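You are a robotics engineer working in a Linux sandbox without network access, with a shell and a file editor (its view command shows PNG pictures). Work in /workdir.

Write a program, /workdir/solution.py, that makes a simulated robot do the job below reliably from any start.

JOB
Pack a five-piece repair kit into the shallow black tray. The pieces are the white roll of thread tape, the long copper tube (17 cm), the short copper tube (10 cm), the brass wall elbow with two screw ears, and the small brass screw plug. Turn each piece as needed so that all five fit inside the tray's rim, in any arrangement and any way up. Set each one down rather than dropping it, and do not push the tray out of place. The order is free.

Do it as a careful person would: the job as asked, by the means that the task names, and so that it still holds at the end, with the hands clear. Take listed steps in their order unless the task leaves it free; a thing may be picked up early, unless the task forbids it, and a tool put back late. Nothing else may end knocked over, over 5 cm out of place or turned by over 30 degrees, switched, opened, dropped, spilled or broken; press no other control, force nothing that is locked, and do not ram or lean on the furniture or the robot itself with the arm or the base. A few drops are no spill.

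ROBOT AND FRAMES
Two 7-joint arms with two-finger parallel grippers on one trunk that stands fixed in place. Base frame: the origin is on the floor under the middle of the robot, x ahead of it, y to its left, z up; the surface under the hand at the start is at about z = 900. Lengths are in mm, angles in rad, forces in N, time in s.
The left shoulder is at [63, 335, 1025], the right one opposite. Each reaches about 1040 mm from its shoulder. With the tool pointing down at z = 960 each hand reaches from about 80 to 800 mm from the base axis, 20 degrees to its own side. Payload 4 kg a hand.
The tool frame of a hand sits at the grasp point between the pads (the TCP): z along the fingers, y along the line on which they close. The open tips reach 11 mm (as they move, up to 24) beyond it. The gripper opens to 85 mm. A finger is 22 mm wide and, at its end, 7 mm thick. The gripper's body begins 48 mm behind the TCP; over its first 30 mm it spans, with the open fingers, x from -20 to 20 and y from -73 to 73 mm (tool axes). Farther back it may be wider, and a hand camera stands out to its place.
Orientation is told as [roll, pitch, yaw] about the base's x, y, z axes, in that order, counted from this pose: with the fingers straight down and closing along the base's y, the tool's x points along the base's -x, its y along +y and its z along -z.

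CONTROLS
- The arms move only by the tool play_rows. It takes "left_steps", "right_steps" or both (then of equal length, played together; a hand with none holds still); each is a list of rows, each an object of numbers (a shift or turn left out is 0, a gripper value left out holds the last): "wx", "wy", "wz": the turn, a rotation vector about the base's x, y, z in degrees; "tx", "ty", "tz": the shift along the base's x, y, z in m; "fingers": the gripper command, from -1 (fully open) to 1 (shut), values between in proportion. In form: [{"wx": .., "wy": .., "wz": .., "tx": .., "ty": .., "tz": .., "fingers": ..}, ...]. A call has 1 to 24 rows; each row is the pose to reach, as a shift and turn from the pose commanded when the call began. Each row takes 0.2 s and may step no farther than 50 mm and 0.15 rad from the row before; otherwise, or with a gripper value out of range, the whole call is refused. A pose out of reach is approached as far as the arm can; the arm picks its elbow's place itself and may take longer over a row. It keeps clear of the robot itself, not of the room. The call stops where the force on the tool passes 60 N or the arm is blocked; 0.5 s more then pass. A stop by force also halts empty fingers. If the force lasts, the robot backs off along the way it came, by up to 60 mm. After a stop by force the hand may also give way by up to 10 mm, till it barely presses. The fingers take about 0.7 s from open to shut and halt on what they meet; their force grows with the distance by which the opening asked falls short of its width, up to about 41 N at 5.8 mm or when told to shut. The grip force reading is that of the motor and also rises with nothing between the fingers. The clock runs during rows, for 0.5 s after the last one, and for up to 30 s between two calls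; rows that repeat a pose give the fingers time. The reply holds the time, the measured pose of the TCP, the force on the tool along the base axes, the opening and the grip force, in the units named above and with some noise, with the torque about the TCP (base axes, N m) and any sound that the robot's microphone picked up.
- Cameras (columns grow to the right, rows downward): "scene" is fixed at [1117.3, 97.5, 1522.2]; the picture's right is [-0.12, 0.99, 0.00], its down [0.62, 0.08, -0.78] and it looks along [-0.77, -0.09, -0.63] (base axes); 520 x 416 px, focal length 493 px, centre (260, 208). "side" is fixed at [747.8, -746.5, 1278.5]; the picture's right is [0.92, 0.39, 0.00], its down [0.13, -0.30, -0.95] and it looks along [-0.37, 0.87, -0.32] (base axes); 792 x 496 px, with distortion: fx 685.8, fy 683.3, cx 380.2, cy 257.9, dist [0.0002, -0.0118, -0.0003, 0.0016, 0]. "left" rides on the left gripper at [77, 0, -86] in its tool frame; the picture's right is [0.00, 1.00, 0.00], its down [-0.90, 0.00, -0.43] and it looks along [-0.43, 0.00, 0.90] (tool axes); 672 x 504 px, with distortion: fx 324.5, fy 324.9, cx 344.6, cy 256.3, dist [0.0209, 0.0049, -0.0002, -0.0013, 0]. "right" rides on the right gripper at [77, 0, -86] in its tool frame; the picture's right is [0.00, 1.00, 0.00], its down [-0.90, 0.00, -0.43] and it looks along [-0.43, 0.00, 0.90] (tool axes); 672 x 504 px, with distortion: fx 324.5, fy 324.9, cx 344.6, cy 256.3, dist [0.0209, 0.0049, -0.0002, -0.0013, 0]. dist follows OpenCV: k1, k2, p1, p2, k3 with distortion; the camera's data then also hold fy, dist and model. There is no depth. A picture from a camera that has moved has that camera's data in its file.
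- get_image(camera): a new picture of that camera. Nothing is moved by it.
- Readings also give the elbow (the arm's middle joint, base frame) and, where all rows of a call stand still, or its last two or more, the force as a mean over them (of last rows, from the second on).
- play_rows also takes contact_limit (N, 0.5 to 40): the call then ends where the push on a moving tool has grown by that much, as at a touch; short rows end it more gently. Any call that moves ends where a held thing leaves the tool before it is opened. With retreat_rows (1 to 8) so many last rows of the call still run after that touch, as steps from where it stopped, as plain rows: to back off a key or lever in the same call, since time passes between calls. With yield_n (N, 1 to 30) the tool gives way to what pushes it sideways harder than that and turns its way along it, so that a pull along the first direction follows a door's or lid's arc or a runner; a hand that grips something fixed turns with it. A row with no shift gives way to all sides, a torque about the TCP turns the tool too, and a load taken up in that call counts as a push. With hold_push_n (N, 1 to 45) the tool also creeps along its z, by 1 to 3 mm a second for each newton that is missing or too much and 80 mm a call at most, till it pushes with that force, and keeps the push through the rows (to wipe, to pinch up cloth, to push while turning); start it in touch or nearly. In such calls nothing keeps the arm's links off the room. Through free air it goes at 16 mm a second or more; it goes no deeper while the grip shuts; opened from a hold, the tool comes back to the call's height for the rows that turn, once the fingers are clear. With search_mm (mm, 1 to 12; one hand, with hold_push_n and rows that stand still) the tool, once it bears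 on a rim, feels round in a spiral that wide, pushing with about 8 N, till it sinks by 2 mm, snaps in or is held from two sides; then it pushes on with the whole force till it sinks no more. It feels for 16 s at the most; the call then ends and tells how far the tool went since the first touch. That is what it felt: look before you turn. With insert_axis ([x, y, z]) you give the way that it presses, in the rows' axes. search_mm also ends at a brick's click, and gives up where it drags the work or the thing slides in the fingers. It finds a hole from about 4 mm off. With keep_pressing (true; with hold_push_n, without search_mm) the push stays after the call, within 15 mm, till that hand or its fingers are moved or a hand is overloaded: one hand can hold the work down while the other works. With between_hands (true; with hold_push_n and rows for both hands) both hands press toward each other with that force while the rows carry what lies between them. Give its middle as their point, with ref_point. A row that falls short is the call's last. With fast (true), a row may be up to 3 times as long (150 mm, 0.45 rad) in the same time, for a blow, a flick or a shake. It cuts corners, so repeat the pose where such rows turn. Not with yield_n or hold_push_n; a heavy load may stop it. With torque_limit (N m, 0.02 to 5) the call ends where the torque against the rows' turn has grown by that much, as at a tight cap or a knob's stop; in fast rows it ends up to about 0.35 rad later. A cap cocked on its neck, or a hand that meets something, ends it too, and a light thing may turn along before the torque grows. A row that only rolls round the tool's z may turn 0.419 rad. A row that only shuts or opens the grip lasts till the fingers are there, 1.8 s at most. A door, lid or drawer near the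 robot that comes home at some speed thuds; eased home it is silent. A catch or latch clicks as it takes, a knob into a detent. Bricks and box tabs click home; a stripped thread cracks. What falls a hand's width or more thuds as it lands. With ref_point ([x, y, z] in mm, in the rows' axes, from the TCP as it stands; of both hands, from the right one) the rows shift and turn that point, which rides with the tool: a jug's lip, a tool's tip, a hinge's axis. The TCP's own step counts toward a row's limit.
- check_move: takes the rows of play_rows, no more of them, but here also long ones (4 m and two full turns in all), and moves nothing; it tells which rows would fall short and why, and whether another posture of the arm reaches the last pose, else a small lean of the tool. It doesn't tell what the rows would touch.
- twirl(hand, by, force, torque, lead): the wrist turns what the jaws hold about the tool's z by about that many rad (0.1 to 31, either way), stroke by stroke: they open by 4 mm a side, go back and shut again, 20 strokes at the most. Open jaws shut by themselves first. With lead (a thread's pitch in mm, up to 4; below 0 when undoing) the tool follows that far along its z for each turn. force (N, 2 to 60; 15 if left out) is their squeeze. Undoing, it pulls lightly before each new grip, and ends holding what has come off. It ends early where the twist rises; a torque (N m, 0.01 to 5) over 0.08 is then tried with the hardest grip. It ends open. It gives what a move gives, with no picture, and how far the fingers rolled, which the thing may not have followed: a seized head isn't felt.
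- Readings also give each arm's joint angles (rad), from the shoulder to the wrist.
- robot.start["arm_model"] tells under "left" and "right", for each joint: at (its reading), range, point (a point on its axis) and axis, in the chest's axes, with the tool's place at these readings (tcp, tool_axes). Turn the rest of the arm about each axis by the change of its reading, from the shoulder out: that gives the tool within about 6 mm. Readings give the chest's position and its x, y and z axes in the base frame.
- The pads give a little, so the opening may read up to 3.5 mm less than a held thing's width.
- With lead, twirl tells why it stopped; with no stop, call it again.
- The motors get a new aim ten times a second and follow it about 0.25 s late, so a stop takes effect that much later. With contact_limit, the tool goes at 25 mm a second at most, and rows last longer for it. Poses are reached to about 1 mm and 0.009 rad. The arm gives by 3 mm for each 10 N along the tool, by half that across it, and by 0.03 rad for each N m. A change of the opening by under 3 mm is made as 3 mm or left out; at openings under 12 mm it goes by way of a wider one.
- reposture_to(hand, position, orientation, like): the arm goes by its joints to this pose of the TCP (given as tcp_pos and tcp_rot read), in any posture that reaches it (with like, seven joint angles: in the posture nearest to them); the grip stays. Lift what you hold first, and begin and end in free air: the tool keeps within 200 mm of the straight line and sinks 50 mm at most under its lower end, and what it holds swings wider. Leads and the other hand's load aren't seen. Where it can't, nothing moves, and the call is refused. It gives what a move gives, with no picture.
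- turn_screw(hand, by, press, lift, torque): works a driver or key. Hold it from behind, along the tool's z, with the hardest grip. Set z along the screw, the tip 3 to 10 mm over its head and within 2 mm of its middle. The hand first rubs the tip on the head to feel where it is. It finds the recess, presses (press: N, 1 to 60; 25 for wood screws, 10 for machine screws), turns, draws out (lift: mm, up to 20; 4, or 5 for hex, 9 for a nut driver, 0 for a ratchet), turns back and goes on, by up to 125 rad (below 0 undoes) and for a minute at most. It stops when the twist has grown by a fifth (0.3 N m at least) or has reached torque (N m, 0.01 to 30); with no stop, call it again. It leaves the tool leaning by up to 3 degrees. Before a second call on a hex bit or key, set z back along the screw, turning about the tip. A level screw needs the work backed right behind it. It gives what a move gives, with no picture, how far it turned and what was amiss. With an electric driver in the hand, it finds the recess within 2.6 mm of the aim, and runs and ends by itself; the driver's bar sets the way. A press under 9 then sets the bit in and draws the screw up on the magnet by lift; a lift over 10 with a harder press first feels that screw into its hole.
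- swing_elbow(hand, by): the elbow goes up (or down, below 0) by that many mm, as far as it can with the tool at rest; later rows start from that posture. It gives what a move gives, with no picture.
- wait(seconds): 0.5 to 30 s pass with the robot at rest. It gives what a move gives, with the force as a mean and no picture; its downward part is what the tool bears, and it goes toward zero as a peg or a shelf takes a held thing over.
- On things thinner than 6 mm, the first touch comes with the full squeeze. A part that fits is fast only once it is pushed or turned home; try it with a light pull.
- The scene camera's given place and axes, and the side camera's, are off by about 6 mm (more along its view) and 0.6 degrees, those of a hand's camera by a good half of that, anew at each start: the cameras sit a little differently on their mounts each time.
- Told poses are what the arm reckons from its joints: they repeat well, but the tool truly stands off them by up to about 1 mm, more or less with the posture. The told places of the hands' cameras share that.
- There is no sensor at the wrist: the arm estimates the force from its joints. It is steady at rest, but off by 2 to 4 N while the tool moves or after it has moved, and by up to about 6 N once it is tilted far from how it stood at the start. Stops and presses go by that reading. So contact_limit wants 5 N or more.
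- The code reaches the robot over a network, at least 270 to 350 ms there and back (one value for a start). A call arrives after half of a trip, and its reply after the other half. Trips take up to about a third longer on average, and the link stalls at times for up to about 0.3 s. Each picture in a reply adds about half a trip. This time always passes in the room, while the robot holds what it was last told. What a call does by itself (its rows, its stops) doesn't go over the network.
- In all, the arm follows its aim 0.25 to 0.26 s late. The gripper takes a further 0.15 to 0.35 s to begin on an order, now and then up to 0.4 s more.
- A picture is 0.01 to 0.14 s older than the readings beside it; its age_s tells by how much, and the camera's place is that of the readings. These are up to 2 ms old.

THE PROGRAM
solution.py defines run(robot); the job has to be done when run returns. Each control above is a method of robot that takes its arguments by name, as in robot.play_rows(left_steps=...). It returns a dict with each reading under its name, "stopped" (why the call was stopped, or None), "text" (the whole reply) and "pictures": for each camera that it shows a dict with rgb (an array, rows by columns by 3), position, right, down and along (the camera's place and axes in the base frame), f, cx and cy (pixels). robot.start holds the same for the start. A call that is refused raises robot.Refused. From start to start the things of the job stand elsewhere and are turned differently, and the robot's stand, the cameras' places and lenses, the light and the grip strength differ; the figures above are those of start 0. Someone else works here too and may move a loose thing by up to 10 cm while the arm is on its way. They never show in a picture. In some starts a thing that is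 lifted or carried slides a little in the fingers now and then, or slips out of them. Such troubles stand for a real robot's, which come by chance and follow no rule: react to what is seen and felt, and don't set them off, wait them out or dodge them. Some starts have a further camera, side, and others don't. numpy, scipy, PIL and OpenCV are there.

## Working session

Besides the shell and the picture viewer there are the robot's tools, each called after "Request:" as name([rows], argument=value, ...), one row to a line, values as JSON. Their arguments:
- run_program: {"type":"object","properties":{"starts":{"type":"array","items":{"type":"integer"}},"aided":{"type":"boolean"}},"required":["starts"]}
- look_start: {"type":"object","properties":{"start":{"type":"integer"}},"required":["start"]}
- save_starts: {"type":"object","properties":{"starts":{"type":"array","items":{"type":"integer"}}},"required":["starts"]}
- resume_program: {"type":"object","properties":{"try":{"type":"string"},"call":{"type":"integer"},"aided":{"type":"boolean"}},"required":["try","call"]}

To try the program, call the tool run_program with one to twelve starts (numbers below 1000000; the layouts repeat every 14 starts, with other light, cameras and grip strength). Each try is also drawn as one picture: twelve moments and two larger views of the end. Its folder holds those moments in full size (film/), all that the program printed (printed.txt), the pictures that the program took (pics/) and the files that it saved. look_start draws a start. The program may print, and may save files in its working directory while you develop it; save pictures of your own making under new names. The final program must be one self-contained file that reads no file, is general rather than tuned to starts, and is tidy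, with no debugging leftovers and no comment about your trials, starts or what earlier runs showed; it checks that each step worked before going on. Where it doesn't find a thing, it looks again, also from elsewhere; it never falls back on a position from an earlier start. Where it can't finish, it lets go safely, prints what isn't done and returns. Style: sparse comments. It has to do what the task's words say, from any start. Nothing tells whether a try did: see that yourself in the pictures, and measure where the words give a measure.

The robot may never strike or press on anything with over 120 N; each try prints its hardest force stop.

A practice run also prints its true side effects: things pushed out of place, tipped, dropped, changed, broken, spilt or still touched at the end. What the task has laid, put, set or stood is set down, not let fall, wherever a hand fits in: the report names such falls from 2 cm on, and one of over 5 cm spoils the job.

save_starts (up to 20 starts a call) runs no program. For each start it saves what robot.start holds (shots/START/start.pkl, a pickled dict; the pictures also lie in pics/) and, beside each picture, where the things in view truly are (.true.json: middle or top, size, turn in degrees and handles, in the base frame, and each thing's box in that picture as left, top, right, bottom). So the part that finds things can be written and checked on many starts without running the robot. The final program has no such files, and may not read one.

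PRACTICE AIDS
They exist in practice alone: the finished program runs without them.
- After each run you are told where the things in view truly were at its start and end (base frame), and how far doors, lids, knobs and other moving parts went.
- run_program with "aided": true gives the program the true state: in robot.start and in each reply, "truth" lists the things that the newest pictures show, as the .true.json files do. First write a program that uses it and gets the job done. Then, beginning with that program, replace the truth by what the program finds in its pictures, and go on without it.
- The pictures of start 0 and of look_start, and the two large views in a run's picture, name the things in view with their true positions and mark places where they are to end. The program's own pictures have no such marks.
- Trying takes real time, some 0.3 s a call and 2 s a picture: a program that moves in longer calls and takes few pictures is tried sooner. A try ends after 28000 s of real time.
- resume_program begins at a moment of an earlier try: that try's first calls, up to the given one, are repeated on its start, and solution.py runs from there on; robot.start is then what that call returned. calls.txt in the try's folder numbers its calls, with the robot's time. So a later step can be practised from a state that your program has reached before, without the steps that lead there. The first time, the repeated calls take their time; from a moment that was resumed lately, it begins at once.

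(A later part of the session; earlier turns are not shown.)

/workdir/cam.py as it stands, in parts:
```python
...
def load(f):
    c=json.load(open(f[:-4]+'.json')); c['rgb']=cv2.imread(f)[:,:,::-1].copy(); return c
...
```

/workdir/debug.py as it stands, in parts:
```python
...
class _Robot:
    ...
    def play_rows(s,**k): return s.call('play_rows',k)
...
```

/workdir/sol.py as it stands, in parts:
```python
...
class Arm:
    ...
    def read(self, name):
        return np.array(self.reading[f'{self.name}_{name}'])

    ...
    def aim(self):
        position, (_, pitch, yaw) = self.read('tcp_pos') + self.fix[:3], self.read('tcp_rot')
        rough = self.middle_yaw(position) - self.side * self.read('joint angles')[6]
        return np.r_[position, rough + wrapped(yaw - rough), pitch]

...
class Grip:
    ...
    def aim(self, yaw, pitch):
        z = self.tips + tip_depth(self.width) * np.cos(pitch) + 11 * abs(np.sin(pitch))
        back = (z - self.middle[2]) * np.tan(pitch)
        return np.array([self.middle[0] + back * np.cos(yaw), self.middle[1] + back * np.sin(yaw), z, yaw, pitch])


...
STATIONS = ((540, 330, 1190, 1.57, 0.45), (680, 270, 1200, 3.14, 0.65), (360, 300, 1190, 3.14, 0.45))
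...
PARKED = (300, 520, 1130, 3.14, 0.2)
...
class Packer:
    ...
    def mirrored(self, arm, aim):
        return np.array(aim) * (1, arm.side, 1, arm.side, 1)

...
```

```bash
cd /workdir && ls runs runs/008_start1 && cat runs/008_start1/printed.txt | cut -c1-260
```

```text
runs:
002_start2
003_start2
004_start2
006_start0
006_start13
006_start6
006_start7
007_start0
008_start1
008_start11
008_start4
008_start6

runs/008_start1:
cal.pkl
calls.txt
film
film.png
pics
printed.txt
solution.py
[25 t36] seen tray c1.59; long tube q0.94 [438. 202. 909.]; short tube q0.94 [490. 403. 909.]; tape q0.93 [499. -32. 908.]; elbow q0.90 [393. -11. 915.]; plug q0.84 [ 375. -263.  912.]
[25 t36] == tape try 1
[30 t58] seen tray c1.28; tape q0.92 [498. -33. 908.]; elbow q0.95 [393. -12. 915.]
[30 t58] plan right [498.4 -32.7 924.5] y-4.27 p0.00 w49.9 open62 off0 m17.0 -> slot_goal [ 553.8 -153.9  928.5] y-3.16 p0.00  err[-0.6  0.3  1.4] tilt0
[32 t63] confirm q0.91 vis1.00  err[-0.8  0.2  1.4] tilt0
[33 t67] felt left 0.0 [498.1 -32.4 924.5] y-4.24 p-0.00 None [-0.3 -0.5  0.9]
[34 t67] confirm q0.72 vis1.00  err[-0.7  0.4  1.4] tilt0
[35 t70] took gap 51.1 held [-0.2 -0.1 16.2]
[38 t75]   hand fit q0.67->0.70 [ 0.4  0.  -0.7] rot-0.03
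[38 t75] in hand q0.72 vis1.00 [-0.2 -0.1 16.2] gap 51.1  err[0.4 1.4 0.6] tilt0
[38 t75] tray c1.28 vis0.64 [ 0.5 -0.4]  err[-0.1  0.2  0.9] tilt0
[39 t79] felt left 8.2 [ 554.1 -153.9  928.8] y-3.15 p0.00 touch [-0.9 -0.5  0.9]
[46 t87] seen tray c1.77; tape q0.93 uv[ 44.5 -28. ]
[46 t87] == elbow try 1
[50 t93] seen tray c0.15; elbow q0.96 [393. -12. 915.]
[50 t93] plan right [392.8 -11.9 931.8] y-3.17 p0.00 w27.7 open40 off0 m22.6 -> slot_goal [ 557.5 -259.3  935.8] y-3.16 p0.00  err[-0.8  0.1  0.6] tilt0
[52 t96] confirm q0.95 vis1.00  err[-0.4  0.3  0.6] tilt0
[53 t101] felt left 0.0 [393.8 -11.8 931.8] y-3.18 p0.01 None [ 0.1 -1.3  0.4]
[54 t101] confirm q0.97 vis0.89  err[-0.7  0.1  0.6] tilt0
[55 t103] took gap 27.6 held [-0.9  0.2 17.1]
[58 t110]   hand fit q0.94->0.97 [-2.5 -0.   2.2] rot0.03
[58 t110] in hand q0.97 vis0.89 [-0.9  0.2 17.1] gap 27.6  err[0.3 0.5 1. ] tilt1
[58 t110] tray c1.07 vis0.62 [ 0.2 -0. ]  err[-0.3  0.2  0.9] tilt0
[59 t114] felt left 8.1 [ 558.  -258.8  936.1] y-3.15 p0.01 touch [ 0.9 -0.2  1.7]
[66 t122] seen tray c1.74; tape q0.91 uv[ 44.5 -28. ]; elbow q0.87 uv[-60.5 -33.4]
[66 t122] == plug try 1
[70 t127] seen tray c0.97; tape q0.91 uv[ 44.3 -28. ]; elbow q0.91 uv[-60.3 -33.3]; plug q0.86 [ 375. -264.  912.]
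[70 t127] plan right [ 374.7 -264.3  927.8] y-4.45 p0.00 w18.9 open31 off0 m22.4 -> slot_goal [ 483.5 -260.2  931.8] y-3.16 p0.00  err[-0.3 -0.3  0.9] tilt0
[72 t132] confirm q0.89 vis1.00  err[-0.9 -0.7  0.9] tilt0
[73 t136] felt left -0.0 [ 373.3 -264.4  927.7] y-4.44 p0.00 None [-1.3  0.   0.9]
[74 t136] confirm q0.90 vis1.00  err[-0.7  0.2  0.9] tilt0
[75 t138] took gap 19.2 held [-0.4 -0.4 15.5]
[78 t143]   hand fit q0.90->0.92 [-1.   0.  -0.3] rot0.13
[78 t143] in hand q0.90 vis1.00 [-0.4 -0.4 15.5] gap 19.2  err[0.9 2.6 0.1] tilt0
[78 t143] tray c1.40 vis0.63 [ 0.3 -0.3]  err[-0.2 -0.1  0.9] tilt0
[79 t147] felt left 8.4 [ 483.9 -261.8  932.2] y-3.16 p0.01 touch [-1.7  0.7  1.4]
[86 t155] seen tray c1.80; tape q0.92 uv[ 44.5 -28.1]; elbow q0.92 uv[-60.2 -33.3]; plug q0.89 uv[-64.   40.4]
[86 t155] == short tube try 1
[92 t165] seen tray c0.00; short tube q0.94 [490. 403. 909.]
[92 t165] plan left [490.1 403.3 927.9] y2.52 p0.00 w15.9 open28 off0 m19.7 -> slot_goal [ 496.8 -157.2  931.9] y4.70 p0.00  err[-1.   0.3  0.9] tilt0
[94 t168] confirm q0.96 vis1.00  err[-0.8  0.3  0.9] tilt0
[95 t172] felt left 0.5 [489.6 403.5 928.4] y2.53 p0.01 None [0.3 0.4 1.3]
[96 t172] confirm q0.92 vis1.00  err[-0.9  0.3  0.9] tilt0
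[97 t175] took gap 15.6 held [ 0.3  0.1 19.9]
short tube: the left arm fell short
the left arm fell short
[103 t189] felt left 17.7 [494.3  42.5 928.6] y3.92 p0.01 touch [-1.2  0.7  1.9]
[105 t193] == short tube try 2
short tube: the left arm fell short
[107 t196] == short tube try 3
short tube: the left arm fell short
[109 t199] == short tube try 4
short tube: the left arm fell short
[110 t200] == short tube try 5
short tube: the left arm fell short
[111 t201] == short tube try 6
[115 t208] seen tray c0.44; short tube q0.94 [494.  44. 909.]
[115 t208] plan right [494.2  43.7 927.9] y-2.37 p0.00 w15.9 open28 off0 m19.6 -> slot_goal [ 496.9 -157.2  931.9] y-4.73 p0.00  err[-0.8  0.7  0.9] tilt0
[119 t220] confirm q0.90 vis1.00  err[-0.8  0.5  0.9] tilt0
[120 t224] felt left 0.1 [494.6  43.4 927.9] y-2.37 p0.00 None [-1.3  0.   1.7]
[121 t224] confirm q0.82 vis1.00  err[-0.8  0.2  0.9] tilt0
[122 t226] took gap 15.6 held [-0.8  0.3 19.3]
[126 t234]   hand fit q0.93->0.93 [ 1.2  0.  -2.9] rot0.04
[126 t234] in hand q0.83 vis0.87 [-0.8  0.3 19.3] gap 15.6  err[-0.7  1.8 -0.4] tilt1
[126 t234] tray c2.03 vis0.49 [-0.7  1.1]  err[-1.   1.4  0.9] tilt0
[127 t238] felt left 6.8 [ 495.4 -156.8  931. ] y-4.73 p0.01 touch [-0.5 -0.3  0.8]
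[134 t246] seen tray c1.83; short tube q0.86 uv[42.7 30. ]; tape q0.93 uv[ 44.6 -28.1]; elbow q0.92 uv[-60.3 -33.2]; plug q0.76 uv[-64.3  40.3]
[134 t246] == long tube try 1
[140 t258] seen tray c0.00; long tube q0.94 [437. 202. 909.]
[140 t258] plan right [451.  180.8 927.9] y-4.14 p0.00 w15.9 open28 off-25 m18.2 -> slot_goal [ 514.5 -224.2  931.9] y-4.73 p0.00  err[-0.5 -0.1  0.9] tilt0
[145 t271] confirm q0.87 vis1.00  err[-1.3  0.1  0.9] tilt0
[146 t275] felt left -1.1 [450.8 181.3 926.7] y-4.14 p0.00 None [ 0.2 -0.5  0.4]
[147 t275] confirm q0.91 vis0.76  err[-1.5  0.7  0.9] tilt0
[148 t277] took gap 15.6 held [-25.7   0.   18.3]
[152 t286]   hand fit q0.94->0.95 [0.5 0.  0.8] rot0.04
[152 t286] in hand q0.94 vis0.69 [-25.7   0.   18.3] gap 15.6  err[-1.1  1.3  2.9] tilt6
[152 t286] tray c2.18 vis0.56 [-0.6 -0. ]  err[-1.2  0.6  0.9] tilt0
[153 t290] felt left 6.6 [ 514.3 -225.2  929.9] y-4.73 p-0.01 touch [-0.8  0.1  1.9]
[160 t298] seen tray c1.82; long tube q0.83 uv[-1.4  9.7]; short tube q0.82 uv[43.5 29.8]; tape q0.91 uv[ 44.6 -27.9]; elbow q0.91 uv[-60.2 -33.3]; plug q0.83 LEANS fallen uv[-62.1  39.8]
[160 t298] == plug try 2
[164 t303] seen tray c1.78; long tube q0.91 uv[-2.1  9.5]; tape q0.92 uv[ 44.6 -28.6]; elbow q0.94 uv[-60.6 -32.9]; plug q0.85 uv[-64.2  40.4]
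[164 t303] plan right [ 482.9 -262.3  931.8] y-3.13 p0.00 w19.0 open31 off0 m12.4 -> slot_goal [ 480.3 -263.1  931.8] y-3.16 p0.00  err[-1.1  0.7  0.9] tilt0
[167 t310] confirm q0.91 vis1.00  err[-0.6  0.7  0.9] tilt0
[168 t316] felt left -0.7 [ 483.3 -262.4  931. ] y-3.11 p0.00 None [0.5 0.  1.3]
[169 t316] confirm q0.95 vis1.00  err[-0.8  0.6  0.9] tilt0
[170 t318] took gap 19.2 held [-0.2  0.1 15.1]
[173 t322]   hand fit q0.95->0.96 [-0.3 -0.  -0.1] rot0.08
[173 t322] in hand q0.95 vis1.00 [-0.2  0.1 15.1] gap 19.2  err[-0.8  1.1  0.3] tilt0
[173 t322] tray c1.36 vis0.70 [ 0.3 -0.3]  err[-0.5  0.   0.9] tilt0
[175 t324]   hand fit q0.96->0.98 [-1.1 -0.   1.2] rot0.09
[175 t324] in hand q0.95 vis1.00 [-0.2  0.1 15.1] gap 19.2  err[-0.1  0.5  0.6] tilt0
[175 t324] tray c2.03 vis0.54 [ 0.1 -0.1]  err[-0.4 -0.1  0.9] tilt0
[177 t327]   hand fit q0.96->0.97 [-0.  -0.  -0.2] rot0.05
[177 t327] in hand q0.95 vis1.00 [-0.2  0.1 15.1] gap 19.2  err[-0.6  0.8  1.1] tilt0
[177 t327] tray c1.98 vis0.71 [-0.1  0.1]  err[-0.5  0.1  0.9] tilt0
[178 t332] felt left 7.8 [ 480.7 -263.7  931.2] y-3.15 p0.00 touch [-0.3 -0.7  0.3]
[185 t341] seen tray c1.87; long tube q0.86 uv[-1.8  9.7]; short tube q0.92 LEANS fallen uv[39.7 26.1]; tape q0.93 uv[ 44.5 -28. ]; elbow q0.92 uv[-60.4 -33.4]; plug q0.89 uv[-65.8  42.6]
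[185 t341] == short tube try 7
[189 t347] seen tray c1.53; tape q0.92 uv[ 44.8 -28.1]; elbow q0.93 uv[-60.3 -33.2]; plug q0.90 uv[-66.5  43.3]
short tube: there is no room to set it down
[189 t347] == plug try 3
[193 t354] seen tray c1.79; elbow q0.92 uv[-59.8 -32.8]; plug q0.87 uv[-65.8  42.8]
[193 t354] plan right [ 480.7 -264.   931.8] y-3.20 p0.00 w18.9 open26 off0 m11.5 -> slot_goal [ 483.5 -260.3  931.8] y-3.16 p0.00  err[-0.3  1.   0.9] tilt0
[195 t360] confirm q0.92 vis1.00  err[-0.5  0.7  0.9] tilt0
[196 t365] felt left -0.1 [ 480.5 -264.5  931.6] y-3.22 p0.00 None [-1.  -1.3  1. ]
[197 t365] confirm q0.90 vis1.00  err[-1.   0.6  0.9] tilt0
[198 t367] took gap 19.2 held [-0.6  0.2 15.8]
[201 t370]   hand fit q0.96->0.98 [-0.2 -0.   0.8] rot0.06
[201 t370] in hand q0.90 vis1.00 [-0.6  0.2 15.8] gap 19.2  err[-0.9  1.   1.7] tilt1
[201 t370] tray c1.87 vis0.64 [0. 0.]  err[-0.6  0.2  0.9] tilt0
[202 t374] felt left 8.2 [ 484.3 -261.6  932.3] y-3.16 p0.00 touch [-0.5 -0.3  3.5]
[209 t382] seen tray c1.85; long tube q0.94 LEANS uv[-3.4  9.3]; short tube q0.91 LEANS fallen uv[39.7 25.7]; tape q0.92 uv[ 44.5 -28.1]; elbow q0.92 uv[-60.5 -33.1]; plug q0.88 uv[-63.7  38.7]
[209 t382] == long tube try 2
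[213 t388] seen tray c1.93; long tube q0.88 uv[-1.3  9.3]; short tube q0.79 uv[43.7 29.8]; tape q0.93 uv[ 44.6 -28.2]; elbow q0.93 uv[-60.1 -33.2]; plug q0.86 uv[-63.8  39.2]
[213 t388] plan right [ 514.2 -224.7  931.9] y-1.59 p0.00 w15.9 open28 off-25 m17.1 -> slot_goal [ 514.2 -224.3  931.9] y-1.59 p0.00  err[-1.3  0.3  0.9] tilt0
[215 t392] confirm q0.79 vis1.00  err[-1.4  0.9  0.9] tilt0
[216 t396] felt left -0.6 [ 514.9 -224.1  931.2] y-1.58 p0.00 None [-1.1  0.   0. ]
[217 t396] confirm q0.74 vis0.90  err[-0.6 -1.2  0.9] tilt0
[218 t398] took gap 15.6 held [22.9  0.7 18.6]
[221 t401]   hand fit q0.88->0.89 [ 8.  -0.  -0.8] rot-0.05
[221 t401] in hand q0.85 vis0.81 [22.9  0.7 18.6] gap 15.6  err[ 0.2 -0.8  1.1] tilt1
[221 t401] tray c2.19 vis0.52 [ 0.7 -0. ]  err[-0.3  0.5  0.9] tilt0
[222 t406] felt left 8.0 [ 514.1 -222.6  931.5] y-1.58 p0.00 touch [-0.1  0.3  2.8]
[229 t414] seen tray c1.90; long tube q0.87 LEANS uv[-2.3 10.4]; short tube q0.84 uv[44.2 30.5]; tape q0.93 uv[ 44.6 -28.1]; elbow q0.94 uv[-60.  -33.1]; plug q0.87 uv[-63.9  38.8]
[229 t414] == long tube try 3
[233 t420] seen tray c1.90; long tube q0.84 uv[ 0.2 10.3]; short tube q0.83 uv[44.9 29.8]; tape q0.92 uv[ 44.6 -28.1]; elbow q0.93 uv[-60.1 -33.3]; plug q0.89 uv[-63.7  38.7]
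[233 t420] plan right [ 513.7 -223.3  931.9] y-1.58 p0.00 w15.9 open28 off-25 m18.0 -> slot_goal [ 514.2 -224.5  931.9] y-1.59 p0.00  err[-1.2  0.7  0.9] tilt0
[235 t424] confirm q0.80 vis1.00  err[-0.6  1.4  0.9] tilt0
[236 t429] felt left -0.0 [ 513.8 -223.   931.8] y-1.59 p-0.00 None [-0.3 -0.6  1.9]
[237 t429] confirm q0.74 vis0.90  err[-0.6 -0.9  0.9] tilt0
[238 t431] took gap 15.6 held [23.1  0.  19. ]
[241 t434]   hand fit q0.94->0.97 [ 0.1 -0.  -5.5] rot0.08
[241 t434] in hand q0.93 vis0.81 [23.1  0.  19. ] gap 15.6  err[-1.1 -1.1  1.1] tilt1
[241 t434] tray c2.17 vis0.52 [0.6 0.5]  err[-0.3  0.9  0.9] tilt0
[242 t438] felt left 7.6 [ 515.6 -221.5  931.7] y-1.59 p-0.00 touch [-0.2 -1.8  1.2]
[249 t446] seen tray c1.89; long tube q0.82 LEANS uv[-0.1  8.5]; short tube q0.83 LEANS fallen uv[40.1 27.2]; tape q0.93 uv[ 44.5 -28.1]; elbow q0.93 uv[-60.1 -32.9]; plug q0.86 uv[-63.4  38.9]
[249 t446] == long tube try 4
[253 t455] seen tray c1.92; long tube q0.92 LEANS fallen uv[-4.2  8.9]; short tube q0.90 LEANS fallen uv[41.  26.9]; tape q0.92 uv[ 44.7 -28.1]; elbow q0.92 uv[-60.3 -33.1]; plug q0.91 uv[-64.2  38.7]
[253 t455] plan right [ 514.7 -230.4  939.5] y-1.59 p0.15 w15.9 open28 off-25 m16.4 -> slot_goal [ 516.2 -228.7  931.9] y-1.59 p-0.00  err[-1.9 -4.6 12.9] tilt0
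[256 t462] confirm q0.91 vis1.00  err[-1.5 -4.  12.9] tilt0
[257 t467] felt left -0.8 [ 515.2 -229.7  938.6] y-1.58 p0.15 None [0.  0.1 0.6]
[258 t467] confirm q0.82 vis0.90  err[-1.5 -1.4 12.9] tilt0
long tube: the fingers closed to 0 mm
[260 t471] == long tube try 5
[265 t477] seen tray c1.69; long tube q0.89 uv[-2.1 14. ]; short tube q0.86 uv[40.2 30.8]; tape q0.93 uv[ 40.7 -28.3]; elbow q0.96 uv[-64.  -32.9]; plug q0.92 fallen uv[-66.6  38.4]
[265 t477] plan right [ 509.7 -221.7  931.9] y-1.60 p0.00 w15.9 open28 off-25 m14.3 -> slot_goal [ 514.6 -220.7  931.9] y-1.59 p0.00  err[-0.6  0.3  0.9] tilt45
[267 t481] confirm q0.86 vis0.99  err[-0.4  1.5  0.9] tilt45
[268 t486] felt left -0.3 [ 509.8 -221.2  931.5] y-1.60 p-0.00 None [-0.9  0.  -0.2]
[269 t486] confirm q0.83 vis0.90  err[-0.8 -1.   0.9] tilt45
[270 t488] took gap 15.6 held [23.2 -0.4 18.9]
[273 t491]   hand fit q0.95->0.97 [-1.9 -0.  -5.6] rot0.09
[273 t491] in hand q0.87 vis0.82 [23.2 -0.4 18.9] gap 15.6  err[-1.3 -0.6  0.5] tilt45
[273 t491] tray c2.18 vis0.53 [0.2 0.4]  err[-0.4  4.5  0.9] tilt0
[274 t495] felt left 7.8 [ 515.8 -219.2  931.7] y-1.59 p0.00 touch [-1.1  0.6  1.8]
[281 t504] seen tray c1.85; long tube q0.80 uv[4.6 8.4]; short tube q0.82 LEANS uv[40.6 26.9]; tape q0.94 uv[ 44.6 -28.2]; elbow q0.93 uv[-60.2 -33.1]; plug q0.87 uv[-64.2  38.9]
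Not done: short tube not seen lying in the tray.
real 1105 cpu 47 {'play_rows': 867, 'get_image': 181}
```

```bash
cd /workdir && sed -n 95,118p runs/008_start1/calls.txt | cut -c1-330; cat runs/008_start0/printed.txt 2>/dev/null | head -1; grep -h "fell short\|STOP\|Refused" runs/00[78]*/printed.txt; python3 - <<'E'
import pickle
s=pickle.load(open('/workdir/shots/1/start.pkl','rb'))
print(s['arm_model']['left']); print(s['left_joint angles'], s['chest position'])
E
```

```text
95 172.3 s play_rows
96 172.7 s get_image
97 174.6 s play_rows
98 176.1 s play_rows
99 181.3 s play_rows
100 182.8 s play_rows
101 184.8 s play_rows
102 187.6 s play_rows
103 189.1 s play_rows
104 190.5 s play_rows
105 192.9 s play_rows
106 194.8 s play_rows
107 196.5 s play_rows
108 197.6 s play_rows
109 198.7 s play_rows
110 199.8 s play_rows
111 201.0 s play_rows
112 206.3 s play_rows
113 206.6 s get_image
114 208.1 s play_rows
115 208.4 s get_image
116 210.2 s play_rows
117 215.0 s play_rows
118 219.9 s play_rows
short tube: the left arm fell short
the left arm fell short
short tube: the left arm fell short
short tube: the left arm fell short
short tube: the left arm fell short
short tube: the left arm fell short
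{'at': [0.5229, 0.09652, -0.07679, 1.36677, 0.00768, 1.67813, 2.54207], 'range': [[-3.05433, 3.05433], [-2.19911, 2.19911], [-3.05433, 3.05433], [0.03491, 2.53073], [-3.05433, 3.05433], [-2.04204, 2.04204], [-3.05433, 3.05433]], 'point': [[60.0, 330.0, -128.4], [62.7, 334.7, 0.0], [83.4, 330.1, 209.4], [97.4, 314.7, 418.9], [265.0, 192.6, 441.3], [351.9, 133.1, 452.7], [351.9, 133.0, 285.3]], 'axis': [[0.0, 0.0, -1.0], [0.4994, 0.8664, 0.0], [0.0835, -0.0481, 0.9953], [0.5641, 0.8256, -0.0074], [0.8213, -0.5602, 0.1076], [0.5635, 0.8261, 0.0003], [0.0006, 0.0, -1.0]], 'slides': [False, False, False, False, False, False, False], 'tcp': [352.0, 133.0, 143.2], 'tool_axes': [[-1.0, -0.001, -0.0006], [-0.001, 1.0, 0.0], [0.0006, 0.0, -1.0]]}
[0.524, 0.096, -0.077, 1.367, 0.007, 1.677, 2.541] [0.2, 0.0, 1024.9]
```

View /workdir/runs/008_start1/film.png

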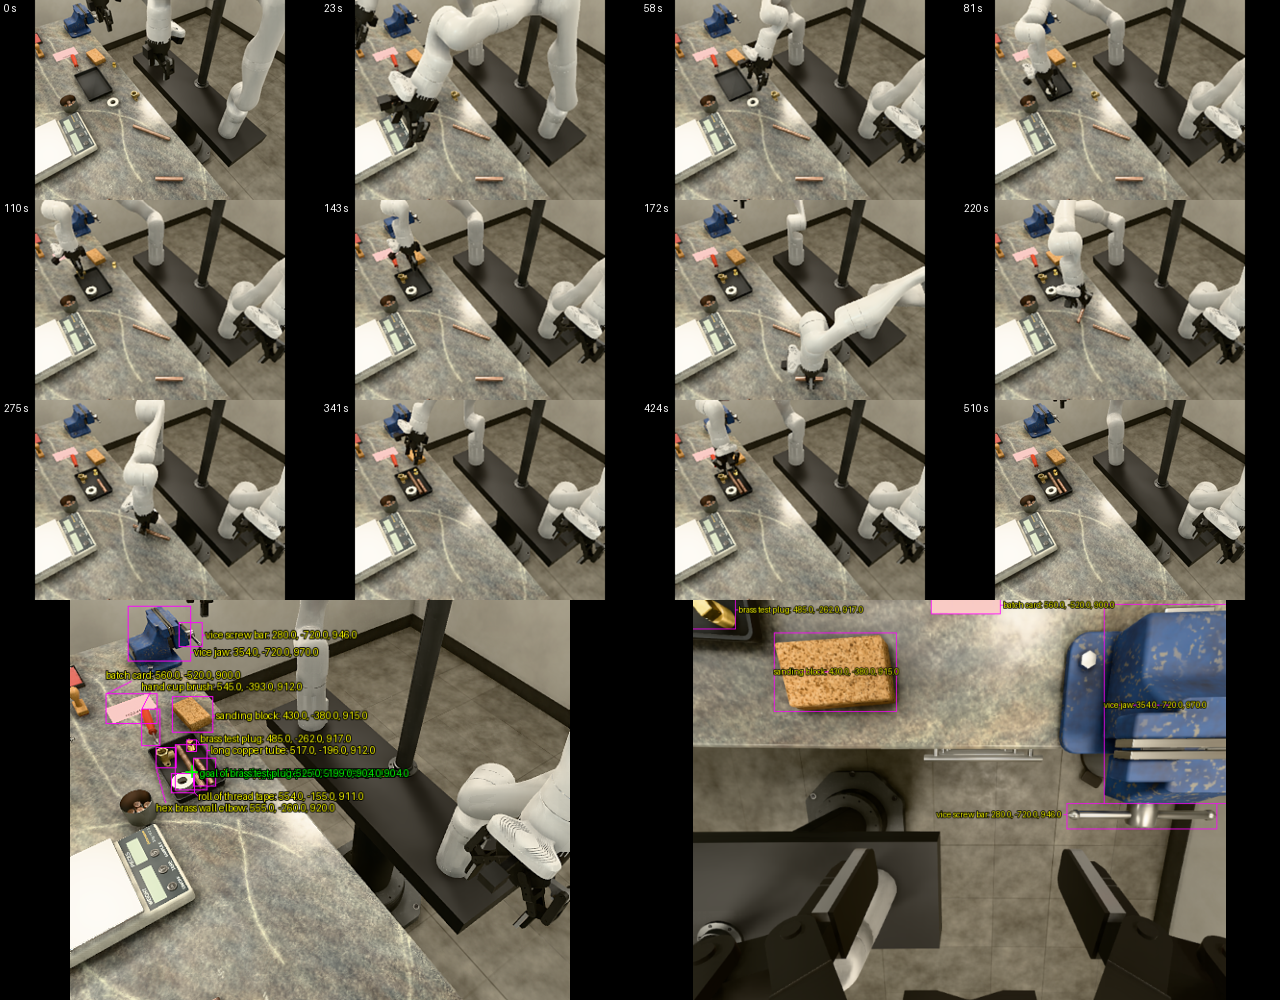

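```bash
cd /workdir && cat > solution.py <<'E'
import numpy as np
def run(robot):
    print(robot.start['text'])
    for rows in ([dict(ty=-0.2)],[dict(ty=-0.2,wz=45)],[dict(wz=45)],[dict(tz=0.05)]):
        print(rows, robot.check_move(left_steps=rows)['text'][:600])
E
```

```text
(no output)
```

Request:
resume_program(try="008_start1", call=99)

```text
start 1: the program ran to its end; ended at 183 s after 4 calls; force stops 0; side effects: short tube is still touched; picture: runs/009_start1/film.png
truly, at the start (base frame, mm): roll of thread tape middle [499.0, -33.0, 907.0], turned 22.0 degrees; tube tray top [525.0, -199.0, 904.0], turned 89.0 degrees; long copper tube middle [438.0, 202.0, 908.0], turned 123.0 degrees; short copper tube middle [491.0, 403.0, 908.0], turned -36.0 degrees; hex brass wall elbow middle [391.0, -12.0, 916.0], turned -92.0 degrees; brass test plug middle [375.0, -264.0, 913.0], turned 53.0 degrees; sanding block middle [430.0, -380.0, 915.0], turned -85.0 degrees; tube tray middle [525.0, -199.0, 911.0], turned 89.0 degrees; hand cup brush middle [545.0, -393.0, 912.0], turned 82.0 degrees; new copper end cap middle [650.0, -131.0, 911.0], turned 110.0 degrees; new copper end cap middle [670.0, -146.0, 911.0], turned -90.0 degrees; scale power key middle [685.0, 120.0, 947.0], slid to -0.0 (shut 0.0, open 2.0); tin of end caps middle [670.0, -125.0, 925.0], turned -90.0 degrees; new copper end cap middle [658.0, -109.0, 911.0], turned 60.0 degrees; tare key middle [685.0, 75.0, 947.0], slid to -0.0 (shut 0.0, open 2.0); new copper end cap middle [670.0, -125.0, 911.0], turned 160.0 degrees
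truly, at the end (base frame, mm): roll of thread tape middle [554.0, -155.0, 911.0], turned 86.0 degrees; tube tray top [525.0, -199.0, 904.0], turned 89.0 degrees; long copper tube middle [438.0, 202.0, 908.0], turned 123.0 degrees; short copper tube middle [495.0, 61.0, 938.0], turned 41.0 degrees; hex brass wall elbow middle [554.0, -260.0, 920.0], turned -91.0 degrees; brass test plug middle [484.0, -263.0, 917.0], turned 127.0 degrees; tare key middle [685.0, 75.0, 947.0], slid to -0.0 (shut 0.0, open 2.0); sample key middle [685.0, 28.0, 947.0], slid to -0.0 (shut 0.0, open 2.0); scale power key middle [685.0, 120.0, 947.0], slid to -0.0 (shut 0.0, open 2.0); new copper end cap middle [658.0, -109.0, 911.0], turned 60.0 degrees; new copper end cap middle [650.0, -131.0, 911.0], turned 110.0 degrees; tin of end caps middle [670.0, -125.0, 925.0], turned -90.0 degrees; new copper end cap middle [670.0, -125.0, 911.0], turned 160.0 degrees; vice jaw middle [354.0, -720.0, 970.0], slid to 0.0 (shut 0.0, open 80.0); tube tray middle [525.0, -199.0, 911.0], turned 89.0 degrees; vice screw bar middle [280.0, -720.0, 946.0], turned to 0.0 degrees (shut 0.0, open 200.0)
truly, parts that move: scale power key slides from 0 (shut) to 2 (open) mm: -0 at the start, -0 to -0 on the way, -0 at the end; tare key slides from 0 (shut) to 2 (open) mm: -0 at the start, -0 to -0 on the way, -0 at the end; brusher spindle brush turns from 0 (shut) to 360 (open) degrees: 0 at the start, 0 to 0 on the way, 0 at the end; brusher switch turns from -11 (shut) to 11 (open) degrees: -11 at the start, -11 to -11 on the way, -11 at the end; sample key slides from 0 (shut) to 2 (open) mm: -0 at the start, -0 to -0 on the way, -0 at the end; vice jaw slides from 0 (shut) to 80 (open) mm: 0 at the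 start, 0 to 0 on the way, 0 at the end; vice screw bar turns from 0 (shut) to 200 (open) degrees: 0 at the start, 0 to 0 on the way, 0 at the end
time: 181.3
left_tcp_pos: [494.6, 60.9, 959.2]
left_tcp_rot: [0.002, 0.0, -2.429]
left_wrist_force: [0.1, 1.6, 0.7]
left_wrist_torque: [-0.18, -0.02, 0.14]
left_finger_gap: 15.6
left_finger_force: 35.6
left_joint angles: [3.061, -0.801, 1.977, 1.428, 0.735, 1.386, -1.812]
left_elbow: [358.0, 339.9, 1321.8]
right_tcp_pos: [300.1, -520.1, 1129.8]
right_tcp_rot: [0.003, 0.195, 3.136]
right_wrist_force: [-0.5, 0.8, -0.6]
right_wrist_torque: [-0.07, -0.1, -0.08]
right_finger_gap: 85.2
right_finger_force: 0.2
right_joint angles: [-1.97, 0.703, -2.164, 1.703, 0.623, 1.639, -0.155]
right_elbow: [-58.0, -571.0, 1349.0]
left joints allow a turn about the tool's z of: [5.061, -1.222]
chest position: [0.2, 0.0, 1024.9]
chest axes: [[1.0, 0.0, 0.0], [0.0, 1.0, 0.0], [0.0, 0.0, 1.0]]
[{'ty': -0.2}] left hand would fall short: row 1 (row 1: joint 1 at its end (1 is at the shoulder); short by 181.0 mm and 0.0 rad; another posture of the arm reaches the last pose)
[{'ty': -0.2, 'wz': 45}] left hand would fall short: row 1 (row 1: joint 1 at its end (1 is at the shoulder); short by 181.0 mm and 0.716 rad; another posture of the arm reaches the last pose)
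[{'wz': 45}] every row is in reach
[{'tz': 0.05}] every row is in reach
```

```bash
cd /workdir && python3 - <<'E'
import pickle,glob,json
for k in range(14):
    s=pickle.load(open(f'/workdir/shots/{k}/start.pkl','rb'))
    print(k,s['left_joint angles'],s['right_joint angles'],s['left_tcp_pos'],s['right_tcp_pos'])
print(s['arm_model']['right'])
T={}
for f in glob.glob('shots/*/pics/*.true.json'):
    for t in json.load(open(f))['things']:
        if 'centre' in t and 'size' in t: T[t['name']]=max(T.get(t['name'],0),t['centre'][2]+t['size'][2]/2)
print(sorted(T.items(),key=lambda x:-x[1]))
E
cat > solution.py <<'E'
import numpy as np
def run(robot):
    def show(r): print(r['time'],r['left_tcp_pos'],r['left_tcp_rot'],r['left_joint angles'],r['left_elbow'],r['stopped'])
    r=robot.play_rows(left_steps=[dict(tz=0.04*k) for k in range(1,6)]); show(r)
    j=np.array(r['left_joint angles']); like=j.copy(); like[0]-=np.pi*np.sign(j[0]); like[1]*=-1; like[2]-=np.pi*np.sign(j[2])
    r=robot.reposture_to(hand='left',position=list(r['left_tcp_pos']),orientation=list(r['left_tcp_rot']),like=list(map(float,like))); show(r); print(r['text'][:300])
    r=robot.play_rows(left_steps=[dict(tz=-0.02*k,ty=-0.022*k,wz=4.5*k) for k in range(1,11)]); show(r)
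    r=robot.play_rows(left_steps=[dict(tz=0.015*k,ty=0.03*k,tx=-0.008*k,wz=-4*k) for k in range(1,23)]); show(r)
    r=robot.play_rows(left_steps=[dict(ty=-0.03*k,tx=0.008*k) for k in range(1,23)]); show(r)
E
```

```text
0 [0.569, 0.173, -0.108, 1.358, 0.017, 1.611, 2.464] [-0.838, 0.389, -1.569, 1.494, 0.391, 1.641, 2.438] [364.8, 94.1, 1142.8] [389.4, -244.7, 1131.3]
1 [0.524, 0.096, -0.077, 1.367, 0.007, 1.677, 2.541] [-0.915, 0.356, -1.616, 1.424, 0.363, 1.724, 2.499] [351.9, 132.9, 1168.2] [380.4, -257.5, 1161.8]
2 [-0.223, 0.15, -0.634, 1.365, 0.089, 1.655, 2.744] [0.606, 0.131, -0.021, 1.372, 0.002, 1.637, 2.515] [402.8, 221.8, 1159.0] [358.4, -113.4, 1153.7]
3 [0.037, 0.225, -0.478, 1.279, 0.103, 1.662, 2.648] [-0.428, 0.225, -0.976, 1.311, 0.187, 1.7, 2.63] [424.0, 178.7, 1155.1] [405.9, -215.7, 1168.7]
4 [0.63, 0.173, -0.019, 1.211, 0.003, 1.759, 2.491] [-0.846, 0.372, -1.571, 1.44, 0.375, 1.693, 2.463] [363.1, 100.1, 1188.7] [387.6, -247.4, 1150.1]
5 [0.532, 0.093, -0.063, 1.391, 0.007, 1.658, 2.548] [0.576, 0.091, -0.003, 1.293, 0.0, 1.758, 2.562] [351.6, 134.0, 1161.8] [349.6, -139.1, 1192.8]
6 [-0.115, 0.22, -0.637, 1.325, 0.131, 1.639, 2.639] [-0.04, 0.34, -0.721, 1.4, 0.223, 1.484, 2.47] [418.5, 190.2, 1148.6] [437.2, -142.7, 1087.4]
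7 [0.503, 0.003, -0.002, 1.381, 0.0, 1.756, 2.637] [0.559, 0.04, 0.017, 1.4, 0.0, 1.7, 2.599] [331.2, 178.8, 1194.2] [341.0, -158.9, 1176.5]
8 [0.527, 0.131, -0.105, 1.293, 0.014, 1.719, 2.513] [0.581, 0.086, 0.003, 1.319, 0.0, 1.737, 2.564] [357.0, 119.2, 1178.7] [349.3, -139.9, 1186.1]
9 [0.429, 0.168, -0.26, 1.211, 0.044, 1.77, 2.464] [0.545, 0.04, 0.003, 1.365, 0.0, 1.737, 2.602] [360.6, 108.5, 1193.0] [339.7, -160.5, 1187.7]
10 [0.703, 0.229, -0.002, 1.285, 0.0, 1.628, 2.436] [-0.888, 0.314, -1.548, 1.335, 0.321, 1.787, 2.553] [370.7, 63.9, 1143.2] [380.7, -258.1, 1186.8]
11 [0.192, 0.347, -0.489, 1.208, 0.161, 1.625, 2.494] [-0.696, 0.326, -1.344, 1.518, 0.318, 1.55, 2.498] [445.3, 114.8, 1130.0] [399.7, -227.3, 1111.1]
12 [0.482, 0.119, -0.147, 1.34, 0.017, 1.684, 2.517] [0.176, 0.065, -0.407, 1.415, 0.026, 1.665, 2.56] [355.2, 124.0, 1168.8] [343.9, -154.4, 1165.4]
13 [0.412, 0.147, -0.26, 1.307, 0.037, 1.693, 2.478] [0.49, 0.042, -0.042, 1.276, 0.002, 1.824, 2.609] [358.2, 113.0, 1170.1] [336.9, -166.4, 1214.8]
{'at': [0.49026, 0.04189, -0.04224, 1.27549, 0.00227, 1.82335, 2.60857], 'range': [[-3.05433, 3.05433], [-2.19911, 2.19911], [-3.05433, 3.05433], [0.03491, 2.53073], [-3.05433, 3.05433], [-2.04204, 2.04204], [-3.05433, 3.05433]], 'point': [[60.0, -330.0, -128.4], [62.5, -334.7, 0.0], [73.3, -336.2, 210.2], [77.8, -326.6, 420.4], [248.5, -218.7, 472.7], [336.7, -166.6, 499.3], [336.8, -166.4, 331.8]], 'axis': [[0.0, 0.0, 1.0], [-0.4709, 0.8822, 0.0], [-0.0369, -0.0197, -0.9991], [-0.5077, 0.8615, 0.0018], [-0.8342, -0.4911, -0.2508], [-0.5072, 0.8618, -0.0005], [-0.0011, -0.0001, 1.0]], 'slides': [False, False, False, False, False, False, False], 'tcp': [337.0, -166.4, 189.8], 'tool_axes': [[-1.0, 0.001, -0.0011], [0.001, 1.0, 0.0001], [0.0011, 0.0001, -1.0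]]}
[('tin of end caps', 950.0), ('hex brass wall elbow', 932.0), ('sanding block', 930.0), ('brass test plug', 926.0), ('hand cup brush', 924.5), ('tube tray', 922.0), ('new copper end cap', 918.5), ('copper coupling', 917.5), ('long copper tube', 916.0), ('short copper tube', 916.0), ('roll of thread tape', 914.5), ('batch card', 900.0)]
```

Request:
resume_program(try="008_start1", call=99)

```text
start 1: the program crashed; ended at 183 s after 2 calls; force stops 0; side effects: short tube is still touched; picture: runs/010_start1/film.png
truly, at the start (base frame, mm): roll of thread tape middle [499.0, -33.0, 907.0], turned 22.0 degrees; tube tray top [525.0, -199.0, 904.0], turned 89.0 degrees; long copper tube middle [438.0, 202.0, 908.0], turned 123.0 degrees; short copper tube middle [491.0, 403.0, 908.0], turned -36.0 degrees; hex brass wall elbow middle [391.0, -12.0, 916.0], turned -92.0 degrees; brass test plug middle [375.0, -264.0, 913.0], turned 53.0 degrees; sanding block middle [430.0, -380.0, 915.0], turned -85.0 degrees; tube tray middle [525.0, -199.0, 911.0], turned 89.0 degrees; hand cup brush middle [545.0, -393.0, 912.0], turned 82.0 degrees; new copper end cap middle [650.0, -131.0, 911.0], turned 110.0 degrees; new copper end cap middle [670.0, -146.0, 911.0], turned -90.0 degrees; scale power key middle [685.0, 120.0, 947.0], slid to -0.0 (shut 0.0, open 2.0); tin of end caps middle [670.0, -125.0, 925.0], turned -90.0 degrees; new copper end cap middle [658.0, -109.0, 911.0], turned 60.0 degrees; tare key middle [685.0, 75.0, 947.0], slid to -0.0 (shut 0.0, open 2.0); new copper end cap middle [670.0, -125.0, 911.0], turned 160.0 degrees
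truly, at the end (base frame, mm): roll of thread tape middle [554.0, -155.0, 911.0], turned 86.0 degrees; tube tray top [525.0, -199.0, 904.0], turned 89.0 degrees; long copper tube middle [438.0, 202.0, 908.0], turned 123.0 degrees; short copper tube middle [496.0, 62.0, 1052.0], turned 41.0 degrees; hex brass wall elbow middle [554.0, -260.0, 920.0], turned -91.0 degrees; brass test plug middle [484.0, -263.0, 917.0], turned 127.0 degrees; tare key middle [685.0, 75.0, 947.0], slid to -0.0 (shut 0.0, open 2.0); sample key middle [685.0, 28.0, 947.0], slid to -0.0 (shut 0.0, open 2.0); scale power key middle [685.0, 120.0, 947.0], slid to -0.0 (shut 0.0, open 2.0); vice jaw middle [354.0, -720.0, 970.0], slid to 0.0 (shut 0.0, open 80.0); vice screw bar middle [280.0, -720.0, 946.0], turned to 0.0 degrees (shut 0.0, open 200.0); new copper end cap middle [658.0, -109.0, 911.0], turned 60.0 degrees; sanding block middle [430.0, -380.0, 915.0], turned -85.0 degrees; new copper end cap middle [650.0, -131.0, 911.0], turned 110.0 degrees; tin of end caps middle [670.0, -125.0, 925.0], turned -90.0 degrees; new copper end cap middle [670.0, -125.0, 911.0], turned 160.0 degrees
truly, parts that move: scale power key slides from 0 (shut) to 2 (open) mm: -0 at the start, -0 to -0 on the way, -0 at the end; tare key slides from 0 (shut) to 2 (open) mm: -0 at the start, -0 to -0 on the way, -0 at the end; sample key slides from 0 (shut) to 2 (open) mm: -0 at the start, -0 to -0 on the way, -0 at the end; vice jaw slides from 0 (shut) to 80 (open) mm: 0 at the start, 0 to 0 on the way, 0 at the end; vice screw bar turns from 0 (shut) to 200 (open) degrees: 0 at the start, 0 to 0 on the way, 0 at the end
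183.0 [495.9, 62.0, 1072.1] [0.009, -0.002, -2.422] [3.058, -0.84, 1.644, 1.168, 0.864, 1.775, -1.854] [368.9, 344.2, 1310.0] None
Traceback (most recent call last):
  File "solution.py", line 6, in run
    r=robot.reposture_to(hand='left',position=list(r['left_tcp_pos']),orientation=list(r['left_tcp_rot']),like=list(map(float,like))); show(r); print(r['text'][:300])
Refused: it found no way there; nothing moved
```

```bash
cd /workdir && cat src/*.py > solution.py && cat >> solution.py <<'E'

def run(robot):
    np.set_printoptions(suppress=True, precision=2, linewidth=170)
    P=Packer(robot)
    arm=P.arms[0]
    def show(n): print(n,arm.name,round(arm.reading['time']),arm.aim.round(1),arm.read('joint angles'),arm.read('elbow').round())
    def go(a):
        try: arm.go(P.mirrored(arm,a),step=32)
        except Setback as e: print(e)
        show('go')
    arm=P.arms[1]; go(PARKED); arm=P.arms[0]
    go(STATIONS[0]); go(STATIONS[1]); go(STATIONS[2]); go(PARKED)
    j=arm.read('joint angles')
    try:
        arm.reading=robot.reposture_to(hand=arm.name,position=list(arm.read('tcp_pos')),orientation=list(arm.read('tcp_rot')),like=[-1.8,0.6,-2.1,1.6,0.6,1.6,float(j[6])]); show('repost')
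    except robot.Refused as e: print(e)
    for a in [(490,403,1060,2.5,0),(497,-157,1060,4.7,0),PARKED,(350,250,1050,3.14,0.45),(500,0,1060,3.14,0),STATIONS[2],(500,-150,1060,3.14,0),PARKED]: go(a)
E
```

```text
(no output)
```

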